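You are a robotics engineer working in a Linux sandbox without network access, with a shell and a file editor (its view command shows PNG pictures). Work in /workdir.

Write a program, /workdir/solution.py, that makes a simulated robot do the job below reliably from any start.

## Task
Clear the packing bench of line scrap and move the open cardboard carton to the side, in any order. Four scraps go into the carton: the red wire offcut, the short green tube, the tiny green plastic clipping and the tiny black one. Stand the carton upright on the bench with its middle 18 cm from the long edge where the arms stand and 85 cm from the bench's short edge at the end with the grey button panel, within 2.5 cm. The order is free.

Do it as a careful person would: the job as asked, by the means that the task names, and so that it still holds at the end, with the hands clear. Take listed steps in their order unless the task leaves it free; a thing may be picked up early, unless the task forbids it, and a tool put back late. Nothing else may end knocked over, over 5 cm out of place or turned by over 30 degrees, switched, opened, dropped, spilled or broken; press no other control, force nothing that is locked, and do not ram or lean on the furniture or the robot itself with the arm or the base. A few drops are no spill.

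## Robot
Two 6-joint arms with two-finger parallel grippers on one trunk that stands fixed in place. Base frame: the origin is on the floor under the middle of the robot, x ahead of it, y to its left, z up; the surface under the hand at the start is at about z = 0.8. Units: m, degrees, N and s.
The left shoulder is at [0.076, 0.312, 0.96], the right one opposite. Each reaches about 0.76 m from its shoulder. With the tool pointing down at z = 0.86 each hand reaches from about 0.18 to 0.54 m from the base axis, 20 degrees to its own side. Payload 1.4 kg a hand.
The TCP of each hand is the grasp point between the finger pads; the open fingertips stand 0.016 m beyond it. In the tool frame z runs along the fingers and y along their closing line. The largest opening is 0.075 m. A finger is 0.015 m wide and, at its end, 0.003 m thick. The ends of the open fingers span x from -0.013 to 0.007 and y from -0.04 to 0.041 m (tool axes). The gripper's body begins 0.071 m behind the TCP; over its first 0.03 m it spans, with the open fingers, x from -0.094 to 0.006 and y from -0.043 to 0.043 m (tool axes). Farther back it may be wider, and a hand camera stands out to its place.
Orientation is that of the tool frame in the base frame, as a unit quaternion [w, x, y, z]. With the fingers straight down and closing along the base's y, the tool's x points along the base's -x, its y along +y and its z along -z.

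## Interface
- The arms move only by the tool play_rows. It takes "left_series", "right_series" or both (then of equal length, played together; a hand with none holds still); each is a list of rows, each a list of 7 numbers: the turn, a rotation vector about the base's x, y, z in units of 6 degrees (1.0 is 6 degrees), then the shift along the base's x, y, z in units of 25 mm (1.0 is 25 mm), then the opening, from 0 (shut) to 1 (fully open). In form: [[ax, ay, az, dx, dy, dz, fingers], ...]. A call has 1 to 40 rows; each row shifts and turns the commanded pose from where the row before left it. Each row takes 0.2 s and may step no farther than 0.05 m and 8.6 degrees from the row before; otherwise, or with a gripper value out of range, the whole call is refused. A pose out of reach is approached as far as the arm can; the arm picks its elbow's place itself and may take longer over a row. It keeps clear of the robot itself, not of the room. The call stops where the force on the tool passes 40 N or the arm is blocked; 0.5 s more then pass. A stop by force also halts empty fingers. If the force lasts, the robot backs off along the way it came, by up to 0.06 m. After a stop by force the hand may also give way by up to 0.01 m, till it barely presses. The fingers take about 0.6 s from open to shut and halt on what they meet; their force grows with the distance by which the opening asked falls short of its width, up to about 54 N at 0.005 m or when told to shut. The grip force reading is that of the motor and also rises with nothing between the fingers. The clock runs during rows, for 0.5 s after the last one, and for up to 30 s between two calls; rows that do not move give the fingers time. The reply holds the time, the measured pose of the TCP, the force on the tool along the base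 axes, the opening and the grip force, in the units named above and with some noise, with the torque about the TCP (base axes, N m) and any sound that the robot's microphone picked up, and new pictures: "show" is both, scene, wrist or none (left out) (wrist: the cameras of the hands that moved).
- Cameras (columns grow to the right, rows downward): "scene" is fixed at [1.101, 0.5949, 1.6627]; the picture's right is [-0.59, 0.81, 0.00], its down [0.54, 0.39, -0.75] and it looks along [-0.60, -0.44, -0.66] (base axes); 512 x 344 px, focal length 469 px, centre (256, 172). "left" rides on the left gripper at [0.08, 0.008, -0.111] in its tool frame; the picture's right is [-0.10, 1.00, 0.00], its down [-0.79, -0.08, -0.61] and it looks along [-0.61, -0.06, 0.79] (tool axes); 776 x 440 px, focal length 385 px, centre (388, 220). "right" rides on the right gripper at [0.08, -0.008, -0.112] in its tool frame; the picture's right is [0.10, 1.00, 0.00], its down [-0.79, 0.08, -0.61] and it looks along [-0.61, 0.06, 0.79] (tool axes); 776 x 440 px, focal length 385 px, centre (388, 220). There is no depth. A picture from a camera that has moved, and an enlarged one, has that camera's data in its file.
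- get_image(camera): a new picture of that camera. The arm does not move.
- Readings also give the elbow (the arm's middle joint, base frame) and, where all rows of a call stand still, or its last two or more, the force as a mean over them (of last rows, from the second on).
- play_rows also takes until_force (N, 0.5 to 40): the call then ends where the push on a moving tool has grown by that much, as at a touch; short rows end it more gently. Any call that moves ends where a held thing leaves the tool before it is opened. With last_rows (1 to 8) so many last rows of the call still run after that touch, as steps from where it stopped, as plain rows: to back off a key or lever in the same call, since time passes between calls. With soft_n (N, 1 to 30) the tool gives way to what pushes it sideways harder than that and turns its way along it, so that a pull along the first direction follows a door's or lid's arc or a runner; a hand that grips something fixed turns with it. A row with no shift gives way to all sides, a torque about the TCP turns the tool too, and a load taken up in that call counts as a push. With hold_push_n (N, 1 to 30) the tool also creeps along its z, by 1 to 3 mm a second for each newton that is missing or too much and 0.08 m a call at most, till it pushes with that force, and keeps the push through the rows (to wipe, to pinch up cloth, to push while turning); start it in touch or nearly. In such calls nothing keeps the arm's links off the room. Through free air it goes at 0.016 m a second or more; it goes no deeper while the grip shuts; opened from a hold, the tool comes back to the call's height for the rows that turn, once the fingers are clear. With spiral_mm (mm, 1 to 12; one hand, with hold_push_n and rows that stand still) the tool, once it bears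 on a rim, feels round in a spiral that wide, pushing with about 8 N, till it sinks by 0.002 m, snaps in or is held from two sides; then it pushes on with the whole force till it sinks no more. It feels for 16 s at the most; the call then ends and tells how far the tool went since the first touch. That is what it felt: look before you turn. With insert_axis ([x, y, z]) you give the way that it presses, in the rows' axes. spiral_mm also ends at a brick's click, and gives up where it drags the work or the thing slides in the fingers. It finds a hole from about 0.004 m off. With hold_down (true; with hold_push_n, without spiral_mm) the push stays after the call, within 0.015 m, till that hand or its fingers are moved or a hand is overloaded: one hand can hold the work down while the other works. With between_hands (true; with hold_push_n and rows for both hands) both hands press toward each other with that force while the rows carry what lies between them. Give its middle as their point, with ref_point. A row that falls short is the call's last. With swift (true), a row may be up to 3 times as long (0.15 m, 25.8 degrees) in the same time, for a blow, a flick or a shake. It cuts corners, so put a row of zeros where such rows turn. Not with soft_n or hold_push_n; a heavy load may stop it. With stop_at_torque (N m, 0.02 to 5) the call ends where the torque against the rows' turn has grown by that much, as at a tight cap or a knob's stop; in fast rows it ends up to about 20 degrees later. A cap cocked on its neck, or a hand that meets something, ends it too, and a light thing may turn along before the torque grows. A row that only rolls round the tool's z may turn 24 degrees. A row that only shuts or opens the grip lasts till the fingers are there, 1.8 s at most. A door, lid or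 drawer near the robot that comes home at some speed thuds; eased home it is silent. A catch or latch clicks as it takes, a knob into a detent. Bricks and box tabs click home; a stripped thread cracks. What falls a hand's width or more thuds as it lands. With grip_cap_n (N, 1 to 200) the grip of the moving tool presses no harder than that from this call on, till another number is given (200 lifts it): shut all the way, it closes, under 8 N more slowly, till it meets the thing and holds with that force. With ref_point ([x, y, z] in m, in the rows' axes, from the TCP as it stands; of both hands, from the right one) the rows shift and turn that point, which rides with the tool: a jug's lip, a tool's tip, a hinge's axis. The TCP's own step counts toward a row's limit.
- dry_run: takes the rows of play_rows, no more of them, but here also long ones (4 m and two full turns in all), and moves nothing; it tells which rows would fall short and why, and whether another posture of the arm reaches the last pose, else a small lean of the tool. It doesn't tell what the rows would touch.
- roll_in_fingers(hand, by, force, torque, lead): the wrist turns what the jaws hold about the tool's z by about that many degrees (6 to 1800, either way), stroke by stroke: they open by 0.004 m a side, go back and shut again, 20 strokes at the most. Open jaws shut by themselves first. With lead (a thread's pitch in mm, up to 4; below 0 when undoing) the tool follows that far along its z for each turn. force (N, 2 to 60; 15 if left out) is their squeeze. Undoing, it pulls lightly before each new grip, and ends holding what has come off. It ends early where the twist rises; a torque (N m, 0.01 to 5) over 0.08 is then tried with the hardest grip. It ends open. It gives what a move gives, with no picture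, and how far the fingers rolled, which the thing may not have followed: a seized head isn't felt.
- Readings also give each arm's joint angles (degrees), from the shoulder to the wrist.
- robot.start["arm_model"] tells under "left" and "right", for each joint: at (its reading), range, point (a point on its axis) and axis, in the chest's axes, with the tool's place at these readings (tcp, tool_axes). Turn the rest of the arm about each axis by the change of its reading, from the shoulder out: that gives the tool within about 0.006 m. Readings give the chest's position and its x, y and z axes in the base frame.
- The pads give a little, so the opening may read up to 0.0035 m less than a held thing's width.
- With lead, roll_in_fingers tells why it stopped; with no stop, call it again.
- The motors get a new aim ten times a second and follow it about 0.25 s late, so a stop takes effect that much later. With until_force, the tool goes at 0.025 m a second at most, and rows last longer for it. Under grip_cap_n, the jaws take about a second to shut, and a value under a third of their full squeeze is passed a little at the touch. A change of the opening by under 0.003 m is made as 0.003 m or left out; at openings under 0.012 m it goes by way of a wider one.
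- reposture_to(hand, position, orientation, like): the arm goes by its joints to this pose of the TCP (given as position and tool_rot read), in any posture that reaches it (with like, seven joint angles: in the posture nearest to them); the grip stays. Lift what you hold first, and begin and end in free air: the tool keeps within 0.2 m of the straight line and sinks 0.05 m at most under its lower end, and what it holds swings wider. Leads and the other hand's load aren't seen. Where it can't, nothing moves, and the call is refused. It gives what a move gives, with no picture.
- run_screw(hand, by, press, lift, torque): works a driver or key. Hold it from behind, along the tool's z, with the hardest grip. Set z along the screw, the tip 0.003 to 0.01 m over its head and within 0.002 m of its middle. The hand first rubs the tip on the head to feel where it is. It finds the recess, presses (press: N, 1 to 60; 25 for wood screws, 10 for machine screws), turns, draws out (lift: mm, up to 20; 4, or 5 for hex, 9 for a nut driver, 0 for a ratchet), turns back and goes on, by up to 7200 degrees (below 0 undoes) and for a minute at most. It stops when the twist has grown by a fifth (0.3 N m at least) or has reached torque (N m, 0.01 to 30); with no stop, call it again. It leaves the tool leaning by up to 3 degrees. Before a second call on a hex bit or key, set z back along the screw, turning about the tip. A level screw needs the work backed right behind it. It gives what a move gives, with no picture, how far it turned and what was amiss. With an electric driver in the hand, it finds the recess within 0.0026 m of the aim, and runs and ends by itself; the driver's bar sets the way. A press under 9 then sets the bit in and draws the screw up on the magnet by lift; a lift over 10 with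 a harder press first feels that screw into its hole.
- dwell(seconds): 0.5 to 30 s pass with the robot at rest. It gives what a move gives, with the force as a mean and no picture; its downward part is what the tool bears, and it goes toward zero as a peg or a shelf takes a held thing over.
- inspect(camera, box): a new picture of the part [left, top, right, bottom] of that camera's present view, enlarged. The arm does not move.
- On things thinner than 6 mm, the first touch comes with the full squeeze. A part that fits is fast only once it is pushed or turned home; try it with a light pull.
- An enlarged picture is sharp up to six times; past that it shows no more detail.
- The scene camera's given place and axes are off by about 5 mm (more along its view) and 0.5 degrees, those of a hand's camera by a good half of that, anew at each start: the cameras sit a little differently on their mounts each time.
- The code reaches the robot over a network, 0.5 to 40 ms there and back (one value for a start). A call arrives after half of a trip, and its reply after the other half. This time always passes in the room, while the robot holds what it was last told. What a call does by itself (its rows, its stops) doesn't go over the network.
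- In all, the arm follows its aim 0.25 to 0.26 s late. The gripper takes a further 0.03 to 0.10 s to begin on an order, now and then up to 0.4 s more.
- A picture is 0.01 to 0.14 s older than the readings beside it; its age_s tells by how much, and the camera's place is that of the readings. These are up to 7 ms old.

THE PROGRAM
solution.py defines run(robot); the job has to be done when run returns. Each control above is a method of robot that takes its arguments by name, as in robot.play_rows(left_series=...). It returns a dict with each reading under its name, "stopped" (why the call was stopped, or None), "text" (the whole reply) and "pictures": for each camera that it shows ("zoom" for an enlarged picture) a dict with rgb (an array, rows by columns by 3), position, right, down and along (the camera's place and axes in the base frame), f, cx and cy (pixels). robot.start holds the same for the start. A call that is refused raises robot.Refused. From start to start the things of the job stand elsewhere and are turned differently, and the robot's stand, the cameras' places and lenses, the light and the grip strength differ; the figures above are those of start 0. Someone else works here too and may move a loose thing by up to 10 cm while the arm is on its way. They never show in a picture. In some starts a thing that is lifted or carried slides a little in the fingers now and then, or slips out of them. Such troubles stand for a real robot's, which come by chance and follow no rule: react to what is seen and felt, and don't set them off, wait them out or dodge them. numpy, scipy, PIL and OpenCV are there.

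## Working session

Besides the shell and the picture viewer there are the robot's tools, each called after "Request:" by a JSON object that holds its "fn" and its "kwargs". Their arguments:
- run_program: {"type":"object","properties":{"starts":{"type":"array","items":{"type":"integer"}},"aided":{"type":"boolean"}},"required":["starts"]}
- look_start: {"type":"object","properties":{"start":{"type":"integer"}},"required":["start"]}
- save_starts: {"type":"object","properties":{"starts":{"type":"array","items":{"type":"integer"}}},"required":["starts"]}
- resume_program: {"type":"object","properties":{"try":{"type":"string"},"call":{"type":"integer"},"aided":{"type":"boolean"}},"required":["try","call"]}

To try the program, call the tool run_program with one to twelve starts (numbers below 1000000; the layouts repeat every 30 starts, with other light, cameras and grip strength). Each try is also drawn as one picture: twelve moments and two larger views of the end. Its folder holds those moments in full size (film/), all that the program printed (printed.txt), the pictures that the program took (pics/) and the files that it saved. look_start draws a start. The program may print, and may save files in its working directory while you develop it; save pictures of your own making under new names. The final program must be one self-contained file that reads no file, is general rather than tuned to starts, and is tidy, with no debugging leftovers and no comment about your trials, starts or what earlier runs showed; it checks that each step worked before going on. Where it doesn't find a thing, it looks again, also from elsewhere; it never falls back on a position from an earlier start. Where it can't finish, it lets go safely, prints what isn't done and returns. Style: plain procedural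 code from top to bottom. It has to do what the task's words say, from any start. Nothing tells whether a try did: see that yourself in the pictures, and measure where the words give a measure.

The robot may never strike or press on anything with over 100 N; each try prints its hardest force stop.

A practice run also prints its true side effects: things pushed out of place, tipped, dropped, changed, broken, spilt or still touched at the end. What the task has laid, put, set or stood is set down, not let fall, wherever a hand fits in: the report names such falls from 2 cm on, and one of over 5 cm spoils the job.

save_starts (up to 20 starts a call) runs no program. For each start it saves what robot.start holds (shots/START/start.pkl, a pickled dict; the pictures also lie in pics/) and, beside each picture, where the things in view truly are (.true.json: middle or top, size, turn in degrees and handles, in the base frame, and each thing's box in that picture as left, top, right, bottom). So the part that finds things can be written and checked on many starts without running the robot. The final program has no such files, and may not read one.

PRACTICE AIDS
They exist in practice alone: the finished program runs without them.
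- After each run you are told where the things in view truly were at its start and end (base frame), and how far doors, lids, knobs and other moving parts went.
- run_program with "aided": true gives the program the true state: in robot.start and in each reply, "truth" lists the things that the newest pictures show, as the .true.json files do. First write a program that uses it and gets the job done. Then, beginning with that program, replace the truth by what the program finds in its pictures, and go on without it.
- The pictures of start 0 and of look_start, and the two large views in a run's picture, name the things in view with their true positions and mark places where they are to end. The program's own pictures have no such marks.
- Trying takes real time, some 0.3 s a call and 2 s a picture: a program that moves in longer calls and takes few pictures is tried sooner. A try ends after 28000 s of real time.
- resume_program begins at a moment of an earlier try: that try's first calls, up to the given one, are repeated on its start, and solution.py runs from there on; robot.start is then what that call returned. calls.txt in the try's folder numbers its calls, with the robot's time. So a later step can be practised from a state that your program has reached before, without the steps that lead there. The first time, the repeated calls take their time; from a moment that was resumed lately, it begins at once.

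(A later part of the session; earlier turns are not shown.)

```bash
cd /workdir && ls -la . src dev && cat src/a_head.py src/b_kin.py src/c_move.py
```

```text
.:
total 48
drwxr-xr-x  9 agent agent 4096 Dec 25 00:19 .
drwxr-xr-x 22 root  root  4096 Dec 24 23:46 ..
drwxr-xr-x  2 agent agent 4096 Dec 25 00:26 dev
drwxr-xr-x  2 agent agent 4096 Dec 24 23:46 pics
drwxr-xr-x 19 agent agent 4096 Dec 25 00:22 runs
drwxr-xr-x 42 agent agent 4096 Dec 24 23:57 shots
-rw-r--r--  1 agent agent 9826 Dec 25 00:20 solution.py
drwxr-xr-x  2 agent agent 4096 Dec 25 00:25 src
drwxr-xr-x  3 agent agent 4096 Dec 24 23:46 start0
drwxr-xr-x  2 agent agent 4096 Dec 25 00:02 view

dev:
total 104
drwxr-xr-x 2 agent agent 4096 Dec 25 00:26 .
drwxr-xr-x 9 agent agent 4096 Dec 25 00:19 ..
-rw-r--r-- 1 agent agent 4900 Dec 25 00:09 ba.py
-rw-r--r-- 1 agent agent 1839 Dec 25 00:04 base.py
-rw-r--r-- 1 agent agent  901 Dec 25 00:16 bm.py
-rw-r--r-- 1 agent agent  733 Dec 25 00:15 bv.py
-rw-r--r-- 1 agent agent 3271 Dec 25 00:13 cal0.py
-rw-r--r-- 1 agent agent  976 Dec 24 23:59 chk.py
-rw-r--r-- 1 agent agent 1445 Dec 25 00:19 cov.py
-rw-r--r-- 1 agent agent 1677 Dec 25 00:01 e1.py
-rw-r--r-- 1 agent agent 1127 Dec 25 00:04 e2.py
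-rw-r--r-- 1 agent agent 1392 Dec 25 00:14 e3.py
-rw-r--r-- 1 agent agent  757 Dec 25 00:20 e4.py
-rw-r--r-- 1 agent agent 2116 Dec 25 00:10 fit.py
-rw-r--r-- 1 agent agent 3480 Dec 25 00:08 gt.py
-rw-r--r-- 1 agent agent 1073 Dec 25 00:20 harness.py
-rw-r--r-- 1 agent agent  800 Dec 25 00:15 hv.py
-rw-r--r-- 1 agent agent 1358 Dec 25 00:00 kin.py
-rw-r--r-- 1 agent agent  957 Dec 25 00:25 lib.py
-rw-r--r-- 1 agent agent  537 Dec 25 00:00 reach.py
-rw-r--r-- 1 agent agent  864 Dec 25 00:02 sheet.py
-rw-r--r-- 1 agent agent  617 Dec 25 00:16 stat.py
-rw-r--r-- 1 agent agent  939 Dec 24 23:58 summ.py
-rw-r--r-- 1 agent agent  928 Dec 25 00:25 t1.py
-rw-r--r-- 1 agent agent 1547 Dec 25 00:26 t2.py

src:
total 36
drwxr-xr-x 2 agent agent 4096 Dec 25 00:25 .
drwxr-xr-x 9 agent agent 4096 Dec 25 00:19 ..
-rw-r--r-- 1 agent agent  848 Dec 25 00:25 a_head.py
-rw-r--r-- 1 agent agent 5329 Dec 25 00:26 b_kin.py
-rw-r--r-- 1 agent agent 2113 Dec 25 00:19 c_move.py
-rw-r--r-- 1 agent agent 6531 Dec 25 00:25 d_view.py
-rw-r--r-- 1 agent agent 2677 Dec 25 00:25 f_scrap.py
"""Put four scraps into the open carton and stand the carton at its place on the bench.

Lengths are in metres and angles in degrees, in the robot's base frame.
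"""
import itertools

import cv2
import numpy as np
from scipy import ndimage
from scipy.spatial.transform import Rotation

BENCH_Z = 0.8
FROM_LONG_EDGE = 0.18
FROM_SHORT_EDGE = 0.85
TOLERANCE = 0.025

CARTON_HALF = np.array([0.116, 0.157])
RIM_Z = BENCH_Z + 0.18
FLAP_Z = RIM_Z - 0.1
FLAP_OUT = 0.018

SCRAPS = {
    "red wire": {"colour": "red", "length": 0.123},
    "green tube": {"colour": "green", "length": 0.08},
    "green clipping": {"colour": "green", "length": 0.025},
    "black clipping": {"colour": "black", "length": 0.025},
}

FULL_OPENING = 0.075
TRAVEL_Z = RIM_Z + 0.08
DOWN = np.diag([-1.0, 1.0, -1.0])
JOINTS = [0, 1, 3, 4, 5, 6]
OUTWARD = {"left": 1, "right": -1}


# ---------------------------------------------------------------- geometry

def turn(axis, degrees):
    """Rotation matrix about "x", "y" or "z"; a stack of them for an array of angles."""
    return Rotation.from_euler(axis, degrees, degrees=True).as_matrix()


def from_vector(degrees):
    return Rotation.from_rotvec(degrees, degrees=True).as_matrix()


def to_vector(matrix):
    return Rotation.from_matrix(matrix).as_rotvec(degrees=True)


def heading(vector):
    return np.degrees(np.arctan2(vector[..., 1], vector[..., 0]))


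def direction(degrees):
    angle = np.radians(degrees)
    return np.stack([np.cos(angle), np.sin(angle)], axis=-1)


def wrap(degrees, period=360):
    return (degrees + period / 2) % period - period / 2


def grid(*axes):
    return np.array(list(itertools.product(*axes)), float)


def attitude(yaw, lean, tilt=0.0):
    """Tool axes: fingers down, leaning toward the heading yaw, their closing line tilted."""
    return turn("z", yaw) @ turn("y", -lean) @ turn("x", tilt) @ DOWN


# ---------------------------------------------------------------- arm model

def make_arm(start, side):
    model = start["arm_model"][side]
    chest = np.array(start["chest position"])
    axes = np.array(model["axis"])[JOINTS]
    points = np.array(model["point"])[JOINTS] + chest
    tcp = np.array(model["tcp"]) + chest
    tool = Rotation.from_matrix(np.array(model["tool_axes"]).T).as_matrix()
    wrist = points[5] + axes[5] * ((points[4] - points[5]) @ axes[5])
    arm = {
        "side": side,
        "axes": axes / np.linalg.norm(axes, axis=1, keepdims=True),
        "points": points,
        "home": np.array(model["at"])[JOINTS],
        "range": np.array(model["range"])[JOINTS],
        "tcp": tcp,
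        "tool": tool,
        "wrist": (wrist - tcp) @ tool,
        "links": np.linalg.norm(np.diff([*points[1:4], wrist], axis=0), axis=1),
        "offsets": np.zeros(6),
        "mount": np.zeros(6),
        "opening": FULL_OPENING,
        "reading": start,
    }
    arm["command"] = read_pose(arm, start)
    arm["aim"] = arm["home"]
    arm["home_angles"] = link_angles(arm, tcp, tool)
    nudged = [link_angles(arm, *forward(arm, arm["home"] + step)[:2]) for step in np.eye(6)]
    arm["signs"] = np.sign(np.diag(nudged - arm["home_angles"]))
    return arm


def forward(arm, joints):
    """Position and axes of the tool, and a point on each joint's axis."""
    rotation, shift, points = np.eye(3), np.zeros(3), []
    for step, point in zip(from_vector(arm["axes"] * (joints - arm["home"])[:, None]), arm["points"]):
        points.append(rotation @ point + shift)
        rotation = rotation @ step
        shift = points[-1] - rotation @ point
    return rotation @ arm["tcp"] + shift, rotation @ arm["tool"], np.array(points)


def link_angles(arm, position, axes):
    """The six angles between the links at a tool pose or a stack of them; nan out of reach."""
    base, shoulder = arm["points"][:2]
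    upper, fore, hand = arm["links"]
    wrist = position + axes @ arm["wrist"] - base
    swing = heading(wrist)
    local = np.swapaxes(turn("z", swing), -1, -2) @ axes
    pitch = np.arctan2(local[..., 0, 2], -local[..., 2, 2])
    out = np.hypot(wrist[..., 0], wrist[..., 1]) - np.linalg.norm((shoulder - base)[:2]) - hand * np.sin(pitch)
    up = wrist[..., 2] + base[2] - shoulder[2] + hand * np.cos(pitch)
    with np.errstate(invalid="ignore"):
        bend = np.arccos((out ** 2 + up ** 2 - upper ** 2 - fore ** 2) / (2 * upper * fore))
    rise = np.arctan2(up, out) + np.arctan2(fore * np.sin(bend), upper + fore * np.cos(bend))
    nose = np.cos(pitch)[..., None] * local[..., 0, :] + np.sin(pitch)[..., None] * local[..., 2, :]
    spin = np.arctan2(nose[..., 1], -nose[..., 0])
    sideways = np.arcsin(local[..., 1, 2])
    return np.degrees(np.stack([np.radians(swing), rise, bend, pitch - rise + bend, sideways, spin], axis=-1))


def anchor(arm):
    """How far the joint offsets alone would move the TCP straight ahead, where its reading holds."""
    ahead = arm["home"] * [0, 1, 1, 1, 1, 0]
    return forward(arm, ahead + arm["offsets"])[0] - forward(arm, ahead)[0]


def inverse(arm, position, axes):
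    """Joint readings that bring the tool truly to a pose or a stack of them."""
    angles = link_angles(arm, position + anchor(arm), axes)
    return arm["home"] + arm["signs"] * (angles - arm["home_angles"]) - arm["offsets"]


def joint_room(arm, joints):
    """Degrees left to the nearest joint limit; negative out of reach."""
    low, high = arm["range"].T
    room = np.minimum(joints - low, high - joints) - np.abs(arm["offsets"])
    return np.nan_to_num(room, nan=-90).min(axis=-1)


def read_pose(arm, reading):
    w, x, y, z = reading[arm["side"] + "_tool_rot"]
    return np.array(reading[arm["side"] + "_position"]), Rotation.from_quat([x, y, z, w]).as_matrix()


def read_joints(arm, reading):
    return np.array(reading[arm["side"] + "_joint angles"])[JOINTS]


def true_pose(arm, reading=None):
    """The tool's pose as read, corrected for the joint offsets."""
    reading = reading or arm["reading"]
    joints = read_joints(arm, reading)
    position, axes, _ = forward(arm, joints + arm["offsets"])
    rounding = read_pose(arm, reading)[0] - forward(arm, joints)[0]
    return position + rounding - anchor(arm), axes


# ---------------------------------------------------------------- moving

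def play(robot, arm, goals, speed=0.04, rest=1, **options):
    """Run through joint goals, at most speed metres a row. Returns why it stopped, or None."""
    share = float(arm["opening"] / FULL_OPENING)
    rows, aims = [], []
    position, axes = arm["command"]
    joints = arm["aim"]
    for goal in goals:
        way = [forward(arm, joints + (goal - joints) * t)[:2] for t in np.linspace(0, 1, 9)]
        shifts = [np.linalg.norm(b[0] - a[0]) / speed for a, b in zip(way, way[1:])]
        turns = [np.linalg.norm(to_vector(b[1] @ a[1].T)) / min(7.5, 400 * speed) for a, b in zip(way, way[1:])]
        count = max(1, int(np.ceil(8 * max(shifts + turns))))
        for aim in np.linspace(joints, goal, count + 1)[1:]:
            next_position, next_axes, _ = forward(arm, aim)
            row = np.r_[to_vector(next_axes @ axes.T) / 6, (next_position - position) / 0.025]
            parts = int(max(np.linalg.norm(row[:3]) / 1.4, np.linalg.norm(row[3:]) / 1.9)) + 1
            rows += [(row / parts).tolist() + [share]] * parts
            position, axes = next_position, next_axes
        joints = goal
    rows += [[0.0] * 6 + [share]] * rest
    arm["command"], arm["aim"] = (position, axes), joints
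    for first in range(0, len(rows), 40):
        series = {arm["side"] + "_series": rows[first:first + 40]}
        arm["reading"] = robot.play_rows(**series, **options)
        if arm["reading"]["stopped"]:
            arm["command"] = read_pose(arm, arm["reading"])
            arm["aim"] = read_joints(arm, arm["reading"])
            break
    return arm["reading"]["stopped"]


def raised(arm, swing, reach, lean, spin=0.0, tilt=0.0, height=TRAVEL_Z):
    """Joints for a pose above the carton's rim; the angles count toward the arm's own side."""
    sign = OUTWARD[arm["side"]]
    position = np.r_[arm["points"][0, :2] + reach * direction(sign * swing), height]
    axes = turn("z", sign * swing) @ turn("y", -lean) @ turn("x", sign * tilt) @ turn("z", sign * spin) @ DOWN
    return inverse(arm, position, axes)
```

```bash
cd /workdir && cat src/d_view.py src/f_scrap.py && cat dev/harness.py dev/lib.py dev/sheet.py dev/e4.py dev/t1.py dev/t2.py
```

```text
# ---------------------------------------------------------------- cameras

def make_view(picture):
    axes = np.array([picture["right"], picture["down"], picture["along"]]).T
    return {
        "rgb": picture["rgb"],
        "position": np.array(picture["position"]),
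        "axes": Rotation.from_matrix(axes).as_matrix(),
        "f": picture["f"],
        "centre": np.array([picture["cx"], picture["cy"]]) - 0.5,
        "blind": np.zeros(picture["rgb"].shape[:2], bool),
    }


def project(view, points):
    """Pixels and depths of points."""
    local = (points - view["position"]) @ view["axes"]
    depth = local[..., 2]
    return view["f"] * local[..., :2] / np.maximum(depth, 1e-3)[..., None] + view["centre"], depth


def rays(view, pixels):
    """Unit rays through pixels, in the camera's own axes."""
    local = np.c_[(pixels - view["centre"]) / view["f"], np.ones(len(pixels))]
    return local / np.linalg.norm(local, axis=1, keepdims=True)


def outline_mask(view, points):
    """The pixels covered by the convex body round the points."""
    mask = np.zeros(view["blind"].shape, np.uint8)
    pixels, depth = project(view, points)
    if depth.min() < 0.01:
        shares = np.linspace(0, 1, 20)[:, None, None, None]
        pixels, depth = project(view, (points + shares * (points[:, None] - points)).reshape(-1, 3))
    if (depth >= 0.01).sum() > 2:
        corners = np.round(pixels[depth >= 0.01] * 16).astype(np.int32)
        cv2.fillConvexPoly(mask, cv2.convexHull(corners), 1, shift=4)
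    return mask > 0


def hand_parts(opening, margin):
    """Corners of the two fingers and of the gripper's body in the tool frame."""
    parts = []
    for sign in (1, -1):
        across = sign * (opening / 2 + np.array([[-margin, 0.004 + margin], [-margin, 0.024 + margin]]))
        parts.append(np.r_[grid([-0.007, 0.007 + margin], across[0], [0.016 + margin]),
                           grid([-0.094, 0.007 + margin], across[1], [-0.056])])
    half = max(0.05, opening / 2 + 0.024) + margin
    return parts + [grid([-0.094, 0.008 + margin], [-half, half], [-0.09, -0.056 + margin])]


def camera_pose(arm, reading):
    """Where the hand's camera truly was at a reading."""
    view = make_view(reading["pictures"][arm["side"]])
    read_position, read_axes, _ = forward(arm, read_joints(arm, reading))
    position, axes = true_pose(arm, reading)
    on_tool = (view["position"] - read_pose(arm, reading)[0]) @ read_axes + arm["mount"][:3]
    return position + axes @ on_tool, axes @ read_axes.T @ view["axes"] @ from_vector(arm["mount"][3:])


def hand_view(arm, reading, margin=0.003):
    view = make_view(reading["pictures"][arm["side"]])
    view["position"], view["axes"] = camera_pose(arm, reading)
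    position, axes = true_pose(arm, reading)
    for part in hand_parts(reading[arm["side"] + "_gripper_width"], margin):
        view["blind"] |= outline_mask(view, position + part @ axes.T)
    return view


def top_view(view, middle, half, scale, height):
    """The picture redrawn as a plan of a level plane: colours, what is seen, each pixel's place."""
    xs, ys = (np.arange(m - h, m + h, scale) for m, h in zip(middle, np.broadcast_to(half, 2)))
    places = np.stack([*np.meshgrid(xs, ys, indexing="ij"), np.full((len(xs), len(ys)), height)], axis=-1)
    pixels, depth = project(view, places)
    pixels = np.clip(pixels, -9, 9999).astype(np.float32)
    colours = cv2.remap(view["rgb"], pixels, None, cv2.INTER_LINEAR, borderMode=cv2.BORDER_REPLICATE)
    seen = cv2.remap(np.uint8(~view["blind"]), pixels, None, cv2.INTER_NEAREST) > 0
    return colours, seen & (depth > 0.02), places[..., :2]


# ---------------------------------------------------------------- calibration

def match_features(views):
    """For the spots that two pictures share: both pictures' numbers and both pixels."""
    sift = cv2.SIFT_create(1500, contrastThreshold=0.015, enable_precise_upscale=True)
    features = []
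    for view in views:
        grey = cv2.cvtColor(view["rgb"], cv2.COLOR_RGB2GRAY)
        spots, looks = sift.detectAndCompute(grey, np.uint8(~view["blind"]) * 255)
        features.append((np.array([spot.pt for spot in spots]), looks))
    matches = []
    for i, j in itertools.combinations(range(len(views)), 2):
        if min(len(features[i][0]), len(features[j][0])) < 2:
            continue
        best = {}
        for first, second in cv2.BFMatcher().knnMatch(features[i][1], features[j][1], k=2):
            if first.distance < min(0.75 * second.distance, best.get(first.trainIdx, (np.inf,))[0]):
                best[first.trainIdx] = first.distance, first.queryIdx
        matches += [[i, j, *features[i][0][a], *features[j][0][b]] for b, (_, a) in best.items()]
    matches = np.array(matches).reshape(-1, 6)
    return matches[np.linalg.norm(matches[:, 2:4] - matches[:, 4:], axis=1) > 15]


def calibrate(arm, readings):
    """Fit the joint offsets and the camera's seat so that rays to one spot meet.

    Returns how many matched spots the fit explains to within a pixel.
    """
    views = [hand_view(arm, reading, margin=0.008) for reading in readings]
    matches = match_features(views)
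    one, two = matches[:, :2].T.astype(int)
    rays_one, rays_two = rays(views[0], matches[:, 2:4]), rays(views[0], matches[:, 4:])
    spread = np.array([0.4, 0.4, 0.5, 3, 3, 3] + [0.003] * 3 + [0.25] * 3)

    def misses(guess):
        arm["offsets"], arm["mount"] = np.split(guess * spread, 2)
        positions, axes = map(np.array, zip(*[camera_pose(arm, reading) for reading in readings]))
        a = np.einsum("nij,nj->ni", axes[one], rays_one)
        b = np.einsum("nij,nj->ni", axes[two], rays_two)
        baseline = positions[two] - positions[one]
        normal_a, normal_b = np.cross(baseline, a), np.cross(baseline, b)
        size = np.sqrt((normal_a ** 2).sum(axis=1) + (normal_b ** 2).sum(axis=1) + 1e-12)
        return views[0]["f"] * (normal_a * b).sum(axis=1) / size

    pair = one * len(views) + two
    guess = np.zeros(12)
    for width in (30, 20, 12, 8, 5, 3, 2, 1.5, 1.5, 1.5):
        miss = misses(guess)
        slopes = np.array([misses(guess + 0.01 * step) - miss for step in np.eye(12)]).T / 0.01
        trust = 1 / (1 + (miss / width) ** 2) ** 2
        weight = trust / width ** 2 / (1 + np.bincount(pair, trust)[pair] / 15)
        normal = slopes.T @ (slopes * weight[:, None]) + np.eye(12)
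        guess -= np.linalg.solve(normal, slopes.T @ (weight * miss) + guess)
    return int((np.abs(misses(guess)) < 1).sum())


# ---------------------------------------------------------------- finding the scraps

def colour_masks(colours):
    """Red, green and black pixels of a plan, and those as plain as their surroundings."""
    light = np.log(cv2.GaussianBlur(colours, (0, 0), 0.8) + 12.0)
    ground = cv2.medianBlur(cv2.resize(colours, None, fx=0.5, fy=0.5, interpolation=cv2.INTER_AREA), 25)
    red, green, blue = np.moveaxis(light - np.log(cv2.resize(ground, colours.shape[1::-1]) + 12.0), -1, 0)
    masks = {
        "red": red - green > 0.35,
        "green": (green - red > 0.3) & (green - blue > 0.05),
        "black": (np.maximum(red, green) < -0.45) & (np.abs(red - green) < 0.35),
    }
    plain = (np.abs(green + 0.08) < 0.26) & (np.abs(red - green) < 0.12) & (np.abs(blue - green) < 0.15)
    return masks, plain


def principal_axis(points):
    return np.linalg.eigh(np.cov(points.T))[1][:, 1]


def spot_scraps(view, middle, half, height=BENCH_Z):
    """The scraps that a picture shows whole on a level surface, each with its grasp point and heading."""
    scale = 0.001
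    colours, seen, places = top_view(view, middle, half, scale, height + 0.004)
    rise = view["position"][2] - height
    seen &= np.linalg.norm(places - view["position"][:2], axis=-1) < 2.2 * rise
    masks, plain = colour_masks(colours)
    found = []
    for colour, mask in masks.items():
        labels, _ = ndimage.label(mask & seen, np.ones((3, 3)))
        for number, box in enumerate(ndimage.find_objects(labels), 1):
            box = tuple(slice(max(0, part.start - 12), part.stop + 12) for part in box)
            blob = labels[box] == number
            if not 120 < blob.sum() < 3000:
                continue
            gap = ndimage.distance_transform_edt(~blob)
            ring = (gap > 4) & (gap < 10) & seen[box]
            if not seen[box][gap < 2.5].all() or ring.sum() < 50 or plain[box][ring].mean() < 0.7:
                continue
            points = places[box][blob]
            axis = principal_axis(points)
            along = points @ axis
            length = np.ptp(along)
            thickness = blob.sum() * scale ** 2 / length
            core = points[np.abs(along - (along.min() + along.max()) / 2) < 0.02]
            for name, kind in SCRAPS.items():
                if kind["colour"] == colour and 0.75 * kind["length"] < length < kind["length"] + 0.016 \
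                        and 0.005 < thickness < 0.018:
                    found.append({"name": name, "at": core.mean(axis=0), "heading": heading(principal_axis(core)),
                                  "length": length, "thickness": thickness, "plain": plain[box][ring].mean()})
    return found



# ---- development harness
import pickle as _pickle, time as _time, traceback as _tb
_LOG=[]
class _Proxy:
    def __init__(self,robot):
        self._r=robot; self.start=robot.start; self.Refused=robot.Refused; _LOG.append(('start',robot.start))
    def __getattr__(self,name):
        def f(**kw):
            r=getattr(self._r,name)(**kw)
            import sys
            fr=sys._getframe(1); names=[]
            while fr and len(names)<4: names.append(fr.f_code.co_name); fr=fr.f_back
            r2=dict(r); r2['kw']=kw; r2.pop('text',None)
            if 'pictures' in r2 and not _KEEP:
                r2['pictures']={k:{a:b for a,b in v.items() if a!='rgb'} for k,v in r2['pictures'].items()}
            _LOG.append(('/'.join(n for n in names[::-1] if n not in('play','run','_run')),r2))
            if r.get('stopped'): print('   [stopped]',_LOG[-1][0],r['stopped'])
            return r
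        return f
_KEEP=True
_run=run
def run(robot):
    t=_time.process_time()
    try: _run(_Proxy(robot))
    finally:
        _pickle.dump(_LOG,open('log.pkl','wb'))
import glob,pickle,sys,json
exec(''.join(open(f).read() for f in sorted(glob.glob('/workdir/src/*.py'))))
np.set_printoptions(linewidth=200,suppress=True,precision=3)
sys.path.insert(0,'/workdir/dev')
from sheet import sheet
def truth_of(L):
    T={}
    for t,r in L:
        for x in r.get('truth',[]):
            n=x['name']; c=x.get('centre')
            if n.startswith('red'): T['red wire']=x
            elif n.startswith('green'): T['green tube']=x
            elif n.startswith('plastic'): T['green clipping' if c[1]>-.1 else 'black clipping']=x
            elif n.startswith('open'): T['carton']=x
            elif n=='pen': T['off']=np.array(c[:2])-[.63,.5]
    return T
def survey_of(d):
    L=pickle.load(open(d+'/log.pkl','rb')); out={}
    for side in('left','right'):
        arm=make_arm(L[0][1],side); R=[r for t,r in L[1:] if side in r.get('pictures',{}) and 'scene' not in r['pictures']][:13]
        out[side]=(arm,R)
    return L,out
import sys,pickle,cv2,numpy as np
def sheet(ims,out,cols=3,w=520):
    T=[]
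    for tag,im in ims:
        im=cv2.resize(im[:,:,::-1],(w,int(w*im.shape[0]/im.shape[1])),interpolation=cv2.INTER_AREA).copy()
        cv2.putText(im,str(tag),(4,16),0,.55,(0,255,255),2); T.append(im)
    H=max(t.shape[0] for t in T)
    T=[np.pad(t,((0,H-t.shape[0]),(0,0),(0,0))) for t in T]
    while len(T)%cols: T.append(np.zeros_like(T[0]))
    cv2.imwrite(out,np.vstack([np.hstack(T[i:i+cols]) for i in range(0,len(T),cols)]))
if __name__=='__main__':
    L=pickle.load(open(sys.argv[1]+'/log.pkl','rb'))
    cams=sys.argv[2].split(',')
    ims=[(f'{i} {t}',p['rgb']) for i,(t,r) in enumerate(L) for c,p in r.get('pictures',{}).items() if c in cams]
    if len(sys.argv)>3: a,b=map(int,sys.argv[3].split(':')); ims=ims[a:b]
    sheet(ims,'view/s.png',*(map(int,sys.argv[4:6])))
SURVEY=[(-35,.22,26,0,0),(-25,.36,26,-50,10),(0,.26,26,-40,-15),(5,.18,26,0,0),(-15,.34,24,60,-10),(-10,.36,24,105,10),(20,.4,26,80,0),(45,.46,32,60,-10),(45,.46,30,10,0),(55,.45,30,-50,10),(45,.4,26,-105,-10),(45,.3,26,-45,-10),(40,.2,26,0,0)]
def run(robot):
    arms=[make_arm(robot.start,s) for s in('left','right')]
    for arm in arms:
        p,R=arm['command']; sw=heading(p-arm['points'][0]); ax=np.r_[direction(sw-90),0]
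        play(robot,arm,[inverse(arm,np.r_[p[:2],z],from_vector(ax*l)@R) for z,l in((.92,6),(.97,14),(1.02,22),(1.06,30))])
        arm['opening']=0
        play(robot,arm,[raised(arm,*SURVEY[-1])])
    for arm in arms:
        for v in SURVEY: play(robot,arm,[raised(arm,*v)],show='wrist')
    robot.get_image(camera='scene')
exec(open('dev/lib.py').read())
import time
np.set_printoptions(precision=1)
for d in sys.argv[1:]:
    L,S=survey_of(d); T=truth_of(L); cal={}
    for side,(arm,R) in S.items():
        t=time.time(); n=calibrate(arm,R); t1=time.time(); cal[side]=(arm['offsets'],arm['mount'])
        F=[f for r in R for f in spot_scraps(hand_view(arm,r),[.52,.4*OUTWARD[side]],[.28,.42])]
        print(d[5:],side,n,arm['offsets'],arm['mount']*[1e3,1e3,1e3,1,1,1],'%.1f %.1f'%(t1-t,time.time()-t1))
        for k in SCRAPS:
            e=np.array([[*(f['at']-T[k]['centre'][:2])*1e3,wrap(f['heading']-T[k]['yaw'],180),f['length']*1e3,f['thickness']*1e3] for f in F if f['name']==k]).reshape(-1,5)
            ok=np.hypot(e[:,0],e[:,1])<30
            if len(e): print('    ',k,ok.sum(),np.median(e[ok],0) if ok.any() else '',e[ok,:3].std(0) if ok.any() else '','false',e[~ok,:2].round().tolist())
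    pickle.dump(cal,open(d+'/cal.pkl','wb'))
exec(open('dev/lib.py').read())
np.set_printoptions(precision=1)
tr=[];fa=[]
for d in sys.argv[1:]:
    L,S=survey_of(d); T=truth_of(L); cal=pickle.load(open(d+'/cal.pkl','rb'))
    for side,(arm,R) in S.items():
        arm['offsets'],arm['mount']=cal[side]; V=[hand_view(arm,r) for r in R]
        F=[(f,v) for v in V for f in spot_scraps(v,[.52,.4*OUTWARD[side]],[.28,.42])]
        k='green clipping' if side=='left' else 'black clipping'; M=np.zeros((3,3));b=np.zeros(3)
        for f,v in F:
            if f['name']==k and np.linalg.norm(f['at']-T[k]['centre'][:2])<.03:
                u=np.r_[f['at'],.804]-v['position'];u/=np.linalg.norm(u);m=np.eye(3)-np.outer(u,u);M+=m;b+=m@v['position']; tr.append([f['length']*1e3,f['thickness']*1e3,f['plain']*100])
            elif f['name']=='black clipping' and f['at'][0]>.32+T['off'][0]:
                fa.append([*(f['at']-T['off'])*100,f['length']*1e3,f['thickness']*1e3,f['plain']*100])
        mx=np.percentile([v['rgb'].mean(2) for v in V],70,axis=0)[120:220,350:430]
        dk=mx<(np.percentile(mx,5)+np.percentile(mx,80))/2
        row=np.argmax(dk.sum(1)>=3); col=np.nonzero(dk[row+2])[0].mean()
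        p,A=true_pose(arm,R[0]); pr=project(V[0],p+A@[.006,0,.016])[0]
        print(d[9:],side,'clip err',(np.linalg.solve(M,b)-T[k]['centre'])*1e3,'apex seen-pred',np.array([col+350,row+120])-pr)
tr=np.array(tr);fa=np.array(fa); print(np.percentile(tr,[0,5,50,95,100],axis=0))
fa=fa[(fa[:,2]<33)&(fa[:,3]<14.5)]
print(fa[np.lexsort(fa[:,:2].round(-1).T)].round().astype(int).tolist())
```

View /workdir/start0/pics/000_scene.png

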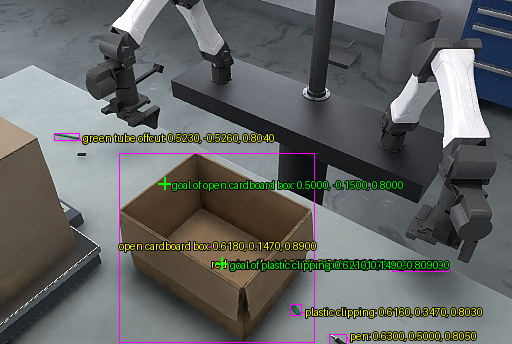

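```bash
cd /workdir && python3 dev/sheet.py runs/007_start7 left,right 2:28 4 388 && python3 - <<'E'
exec(open('dev/lib.py').read())
import json
for s in range(30):
    T={}
    f=glob.glob(f'shots/{s}/*scene*.true.json')+glob.glob(f'shots/{s}/*/*scene*.true.json')
    if s==0: print(f, glob.glob('shots/0/*'))
E
cat dev/summ.py; python3 dev/summ.py 2>&1 | head -40
```

```text
['shots/0/pics/000_scene.true.json'] ['shots/0/start.pkl', 'shots/0/pics']
import json,pickle,numpy as np
from PIL import Image
seen={}
for s in range(40):
    t=json.load(open(f'shots/{s}/pics/000_scene.true.json'))['things']
    st=pickle.load(open(f'shots/{s}/start.pkl','rb'))
    if s>=18 and s<32:
      print('==',s, st['pictures']['scene']['position'], st['pictures']['scene']['f'], st['left_position'][:2], end=' | ')
      for x in t:
        if x['name'][:3] in ('red','ope','pla','gre') or 'bench' in x['name']:
          print(x['name'][:3],x.get('centre',x.get('top'))[:2],x.get('yaw'),end='; ')
      print()
    for x in t:
        seen.setdefault(x['name'],x)
for k,v in seen.items(): print(v)
for g in range(4):
    im=Image.new('RGB',(512*3,344*4))
    for i in range(12):
        s=g*12+i
        if s>=40: break
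        st=pickle.load(open(f'shots/{s}/start.pkl','rb'))
        im.paste(Image.fromarray(st['pictures']['scene']['rgb']),((i%3)*512,(i//3)*344))
    im.save(f'view/scene{g}.png')
== 18 [ 0.6044 -0.6002  1.8613] 330.5 [0.3261, 0.5379] | red [0.392, 0.536] 174.0; ope [0.438, 0.066] -90.0; pac [0.73, 0.075] -90.0; gre [0.436, -0.442] -5.0; pla [0.498, -0.493] 2.0; 
== 19 [ 0.0072 -0.4812  1.9112] 451.5 [0.3521, 0.507] | red [0.445, 0.459] -136.0; ope [0.419, 0.021] -90.0; pla [0.462, 0.318] 77.0; pac [0.73, 0.025] -90.0; gre [0.421, -0.5] 91.0; pla [0.615, -0.5] -122.0; 
== 20 [ 1.038  -0.2804  1.8766] 444.4 [0.2414, 0.601] | red [0.425, 0.588] 56.0; ope [0.496, 0.032] -90.0; pla [0.556, 0.438] -173.0; pac [0.73, 0.075] -90.0; gre [0.476, -0.506] 104.0; pla [0.379, -0.409] -35.0; 
== 21 [ 0.9706 -0.2434  1.8144] 365.6 [0.2781, 0.5792] | red [0.346, 0.548] 9.0; ope [0.403, 0.207] -90.0; pla [0.48, 0.549] -47.0; pac [0.68, 0.075] -90.0; gre [0.437, -0.42] 33.0; pla [0.575, -0.319] -144.0; 
== 22 [0.9977 0.6961 1.5566] 373.5 [0.281, 0.5786] | red [0.342, 0.532] 155.0; ope [0.469, 0.238] -90.0; pla [0.502, 0.535] -91.0; pac [0.68, 0.075] -90.0; gre [0.417, -0.404] -167.0; 
== 23 [1.204  0.2444 1.7724] 406.1 [0.3346, 0.5282] | red [0.543, 0.509] -76.0; ope [0.521, 0.059] -90.0; pla [0.417, 0.375] -118.0; pac [0.73, 0.025] -90.0; gre [0.505, -0.408] -96.0; pla [0.526, -0.528] -76.0; 
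== 24 [1.1264 0.1751 1.7791] 390.4 [0.3783, 0.4087] | red [0.425, 0.472] -53.0; ope [0.459, 0.08] -90.0; pla [0.677, 0.386] -174.0; pac [0.73, 0.025] -90.0; gre [0.539, -0.447] -169.0; pla [0.471, -0.462] -32.0; 
== 25 [ 1.3    -0.158   2.0716] 472.6 [0.4848, 0.1976] | red [0.375, 0.52] 29.0; ope [0.499, 0.186] -90.0; pac [0.73, 0.125] -90.0; gre [0.49, -0.364] -96.0; pla [0.566, -0.436] -64.0; 
== 26 [0.6559 1.1249 1.8421] 472.6 [0.3959, 0.2995] | red [0.437, 0.475] -141.0; ope [0.519, 0.008] -90.0; pla [0.506, 0.308] -92.0; pac [0.68, 0.025] -90.0; gre [0.51, -0.476] 46.0; pla [0.362, -0.38] -113.0; 
== 27 [ 1.0958 -0.2509  1.7948] 383.1 [0.332, 0.5321] | red [0.357, 0.5] -123.0; ope [0.447, 0.138] -93.0; pla [0.666, 0.36] -148.0; pac [0.73, 0.025] -90.0; gre [0.478, -0.491] 117.0; pla [0.628, -0.462] -174.0; 
== 28 [ 1.126  -0.4469  1.6096] 397.9 [0.3556, 0.5029] | red [0.485, 0.293] 158.0; ope [0.464, 0.003] -90.0; gre [0.398, -0.434] 87.0; pla [0.509, -0.458] -44.0; 
== 29 [0.9789 0.8749 1.3633] 357.4 [0.3156, 0.5526] | red [0.502, 0.533] -46.0; ope [0.483, 0.131] -90.0; pla [0.499, 0.352] -178.0; pac [0.73, 0.075] -90.0; gre [0.354, -0.445] -150.0; 
== 30 [1.2054 0.1356 1.7967] 427.3 [0.3062, 0.3023] | red [0.358, 0.513] 116.0; ope [0.618, 0.147] -90.0; pac [0.73, 0.025] -90.0; gre [0.523, -0.526] 110.0; pla [0.551, -0.42] -52.0; 
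== 31 [1.2082 0.1882 1.7659] 376.7 [0.3491, 0.5117] | red [0.432, 0.553] 93.0; ope [0.447, 0.048] -90.0; pac [0.73, 0.025] -90.0; gre [0.433, -0.55] 102.0; pla [0.523, -0.544] 91.0; 
{'name': 'red wire offcut', 'centre': [0.358, 0.513, 0.804], 'size': [0.123, 0.03, 0.011], 'yaw': 116.0, 'tilt': 0, 'foot_top_z': [0.799, 0.809], 'box': [392, 261, 448, 271]}
{'name': 'open cardboard box', 'centre': [0.618, 0.147, 0.89], 'size': [0.348, 0.267, 0.18], 'yaw': -90.0, 'tilt': 0, 'foot_top_z': [0.8, 0.98], 'box': [119, 153, 314, 342]}
{'name': 'plastic clipping', 'centre': [0.616, 0.347, 0.803], 'size': [0.025, 0.01, 0.006], 'yaw': 68.0, 'tilt': 0, 'foot_top_z': [0.8, 0.806], 'box': [290, 304, 301, 315]}
{'name': 'packing bench', 'top': [0.73, 0.025, 0.8], 'size': [2.01, 0.78], 'yaw': -90.0}
{'name': 'green tube offcut', 'centre': [0.523, -0.526, 0.804], 'size': [0.08, 0.008, 0.008], 'yaw': 110.0, 'tilt': 0, 'foot_top_z': [0.8, 0.808], 'box': [54, 133, 79, 140]}
{'name': 'pen', 'centre': [0.63, 0.5, 0.805], 'size': [0.142, 0.012, 0.01], 'yaw': -96.0, 'tilt': 0, 'foot_top_z': [0.8, 0.81], 'box': [329, 334, 346, 344]}
{'name': 'shipping label', 'centre': [0.64, -0.64, 0.801], 'size': [0.1, 0.06, 0.001], 'yaw': -85.0, 'tilt': 0, 'foot_top_z': [0.801, 0.801]}
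{'name': 'marker pen', 'centre': [0.7, 0.48, 0.809], 'size': [0.135, 0.02, 0.018], 'yaw': -82.0, 'tilt': 0, 'foot_top_z': [0.8, 0.818], 'box': [430, 158, 443, 172]}
{'name': 'packing tape roll', 'centre': [0.66, 0.7, 0.824], 'size': [0.112, 0.112, 0.048], 'yaw': -90.0, 'tilt': 0, 'foot_top_z': [0.8, 0.848], 'box': [434, 128, 468, 152]}
{'name': 'small cardboard box', 'centre': [0.82, 0.48, 0.845], 'size': [0.2, 0.14, 0.09], 'yaw': -93.0, 'tilt': 0, 'foot_top_z': [0.8, 0.89], 'box': [60, 225, 129, 303]}
{'name': 'tare key', 'centre': [0.745, -0.325, 0.85], 'handles': [[0.745, -0.325, 0.851]], 'moves': 'slides', 'axis': [0.0, 0.0, -1.0], 'now': -0.0, 'shut_open': [0.0, 0.002], 'box': [341, 289, 347, 296]}
```

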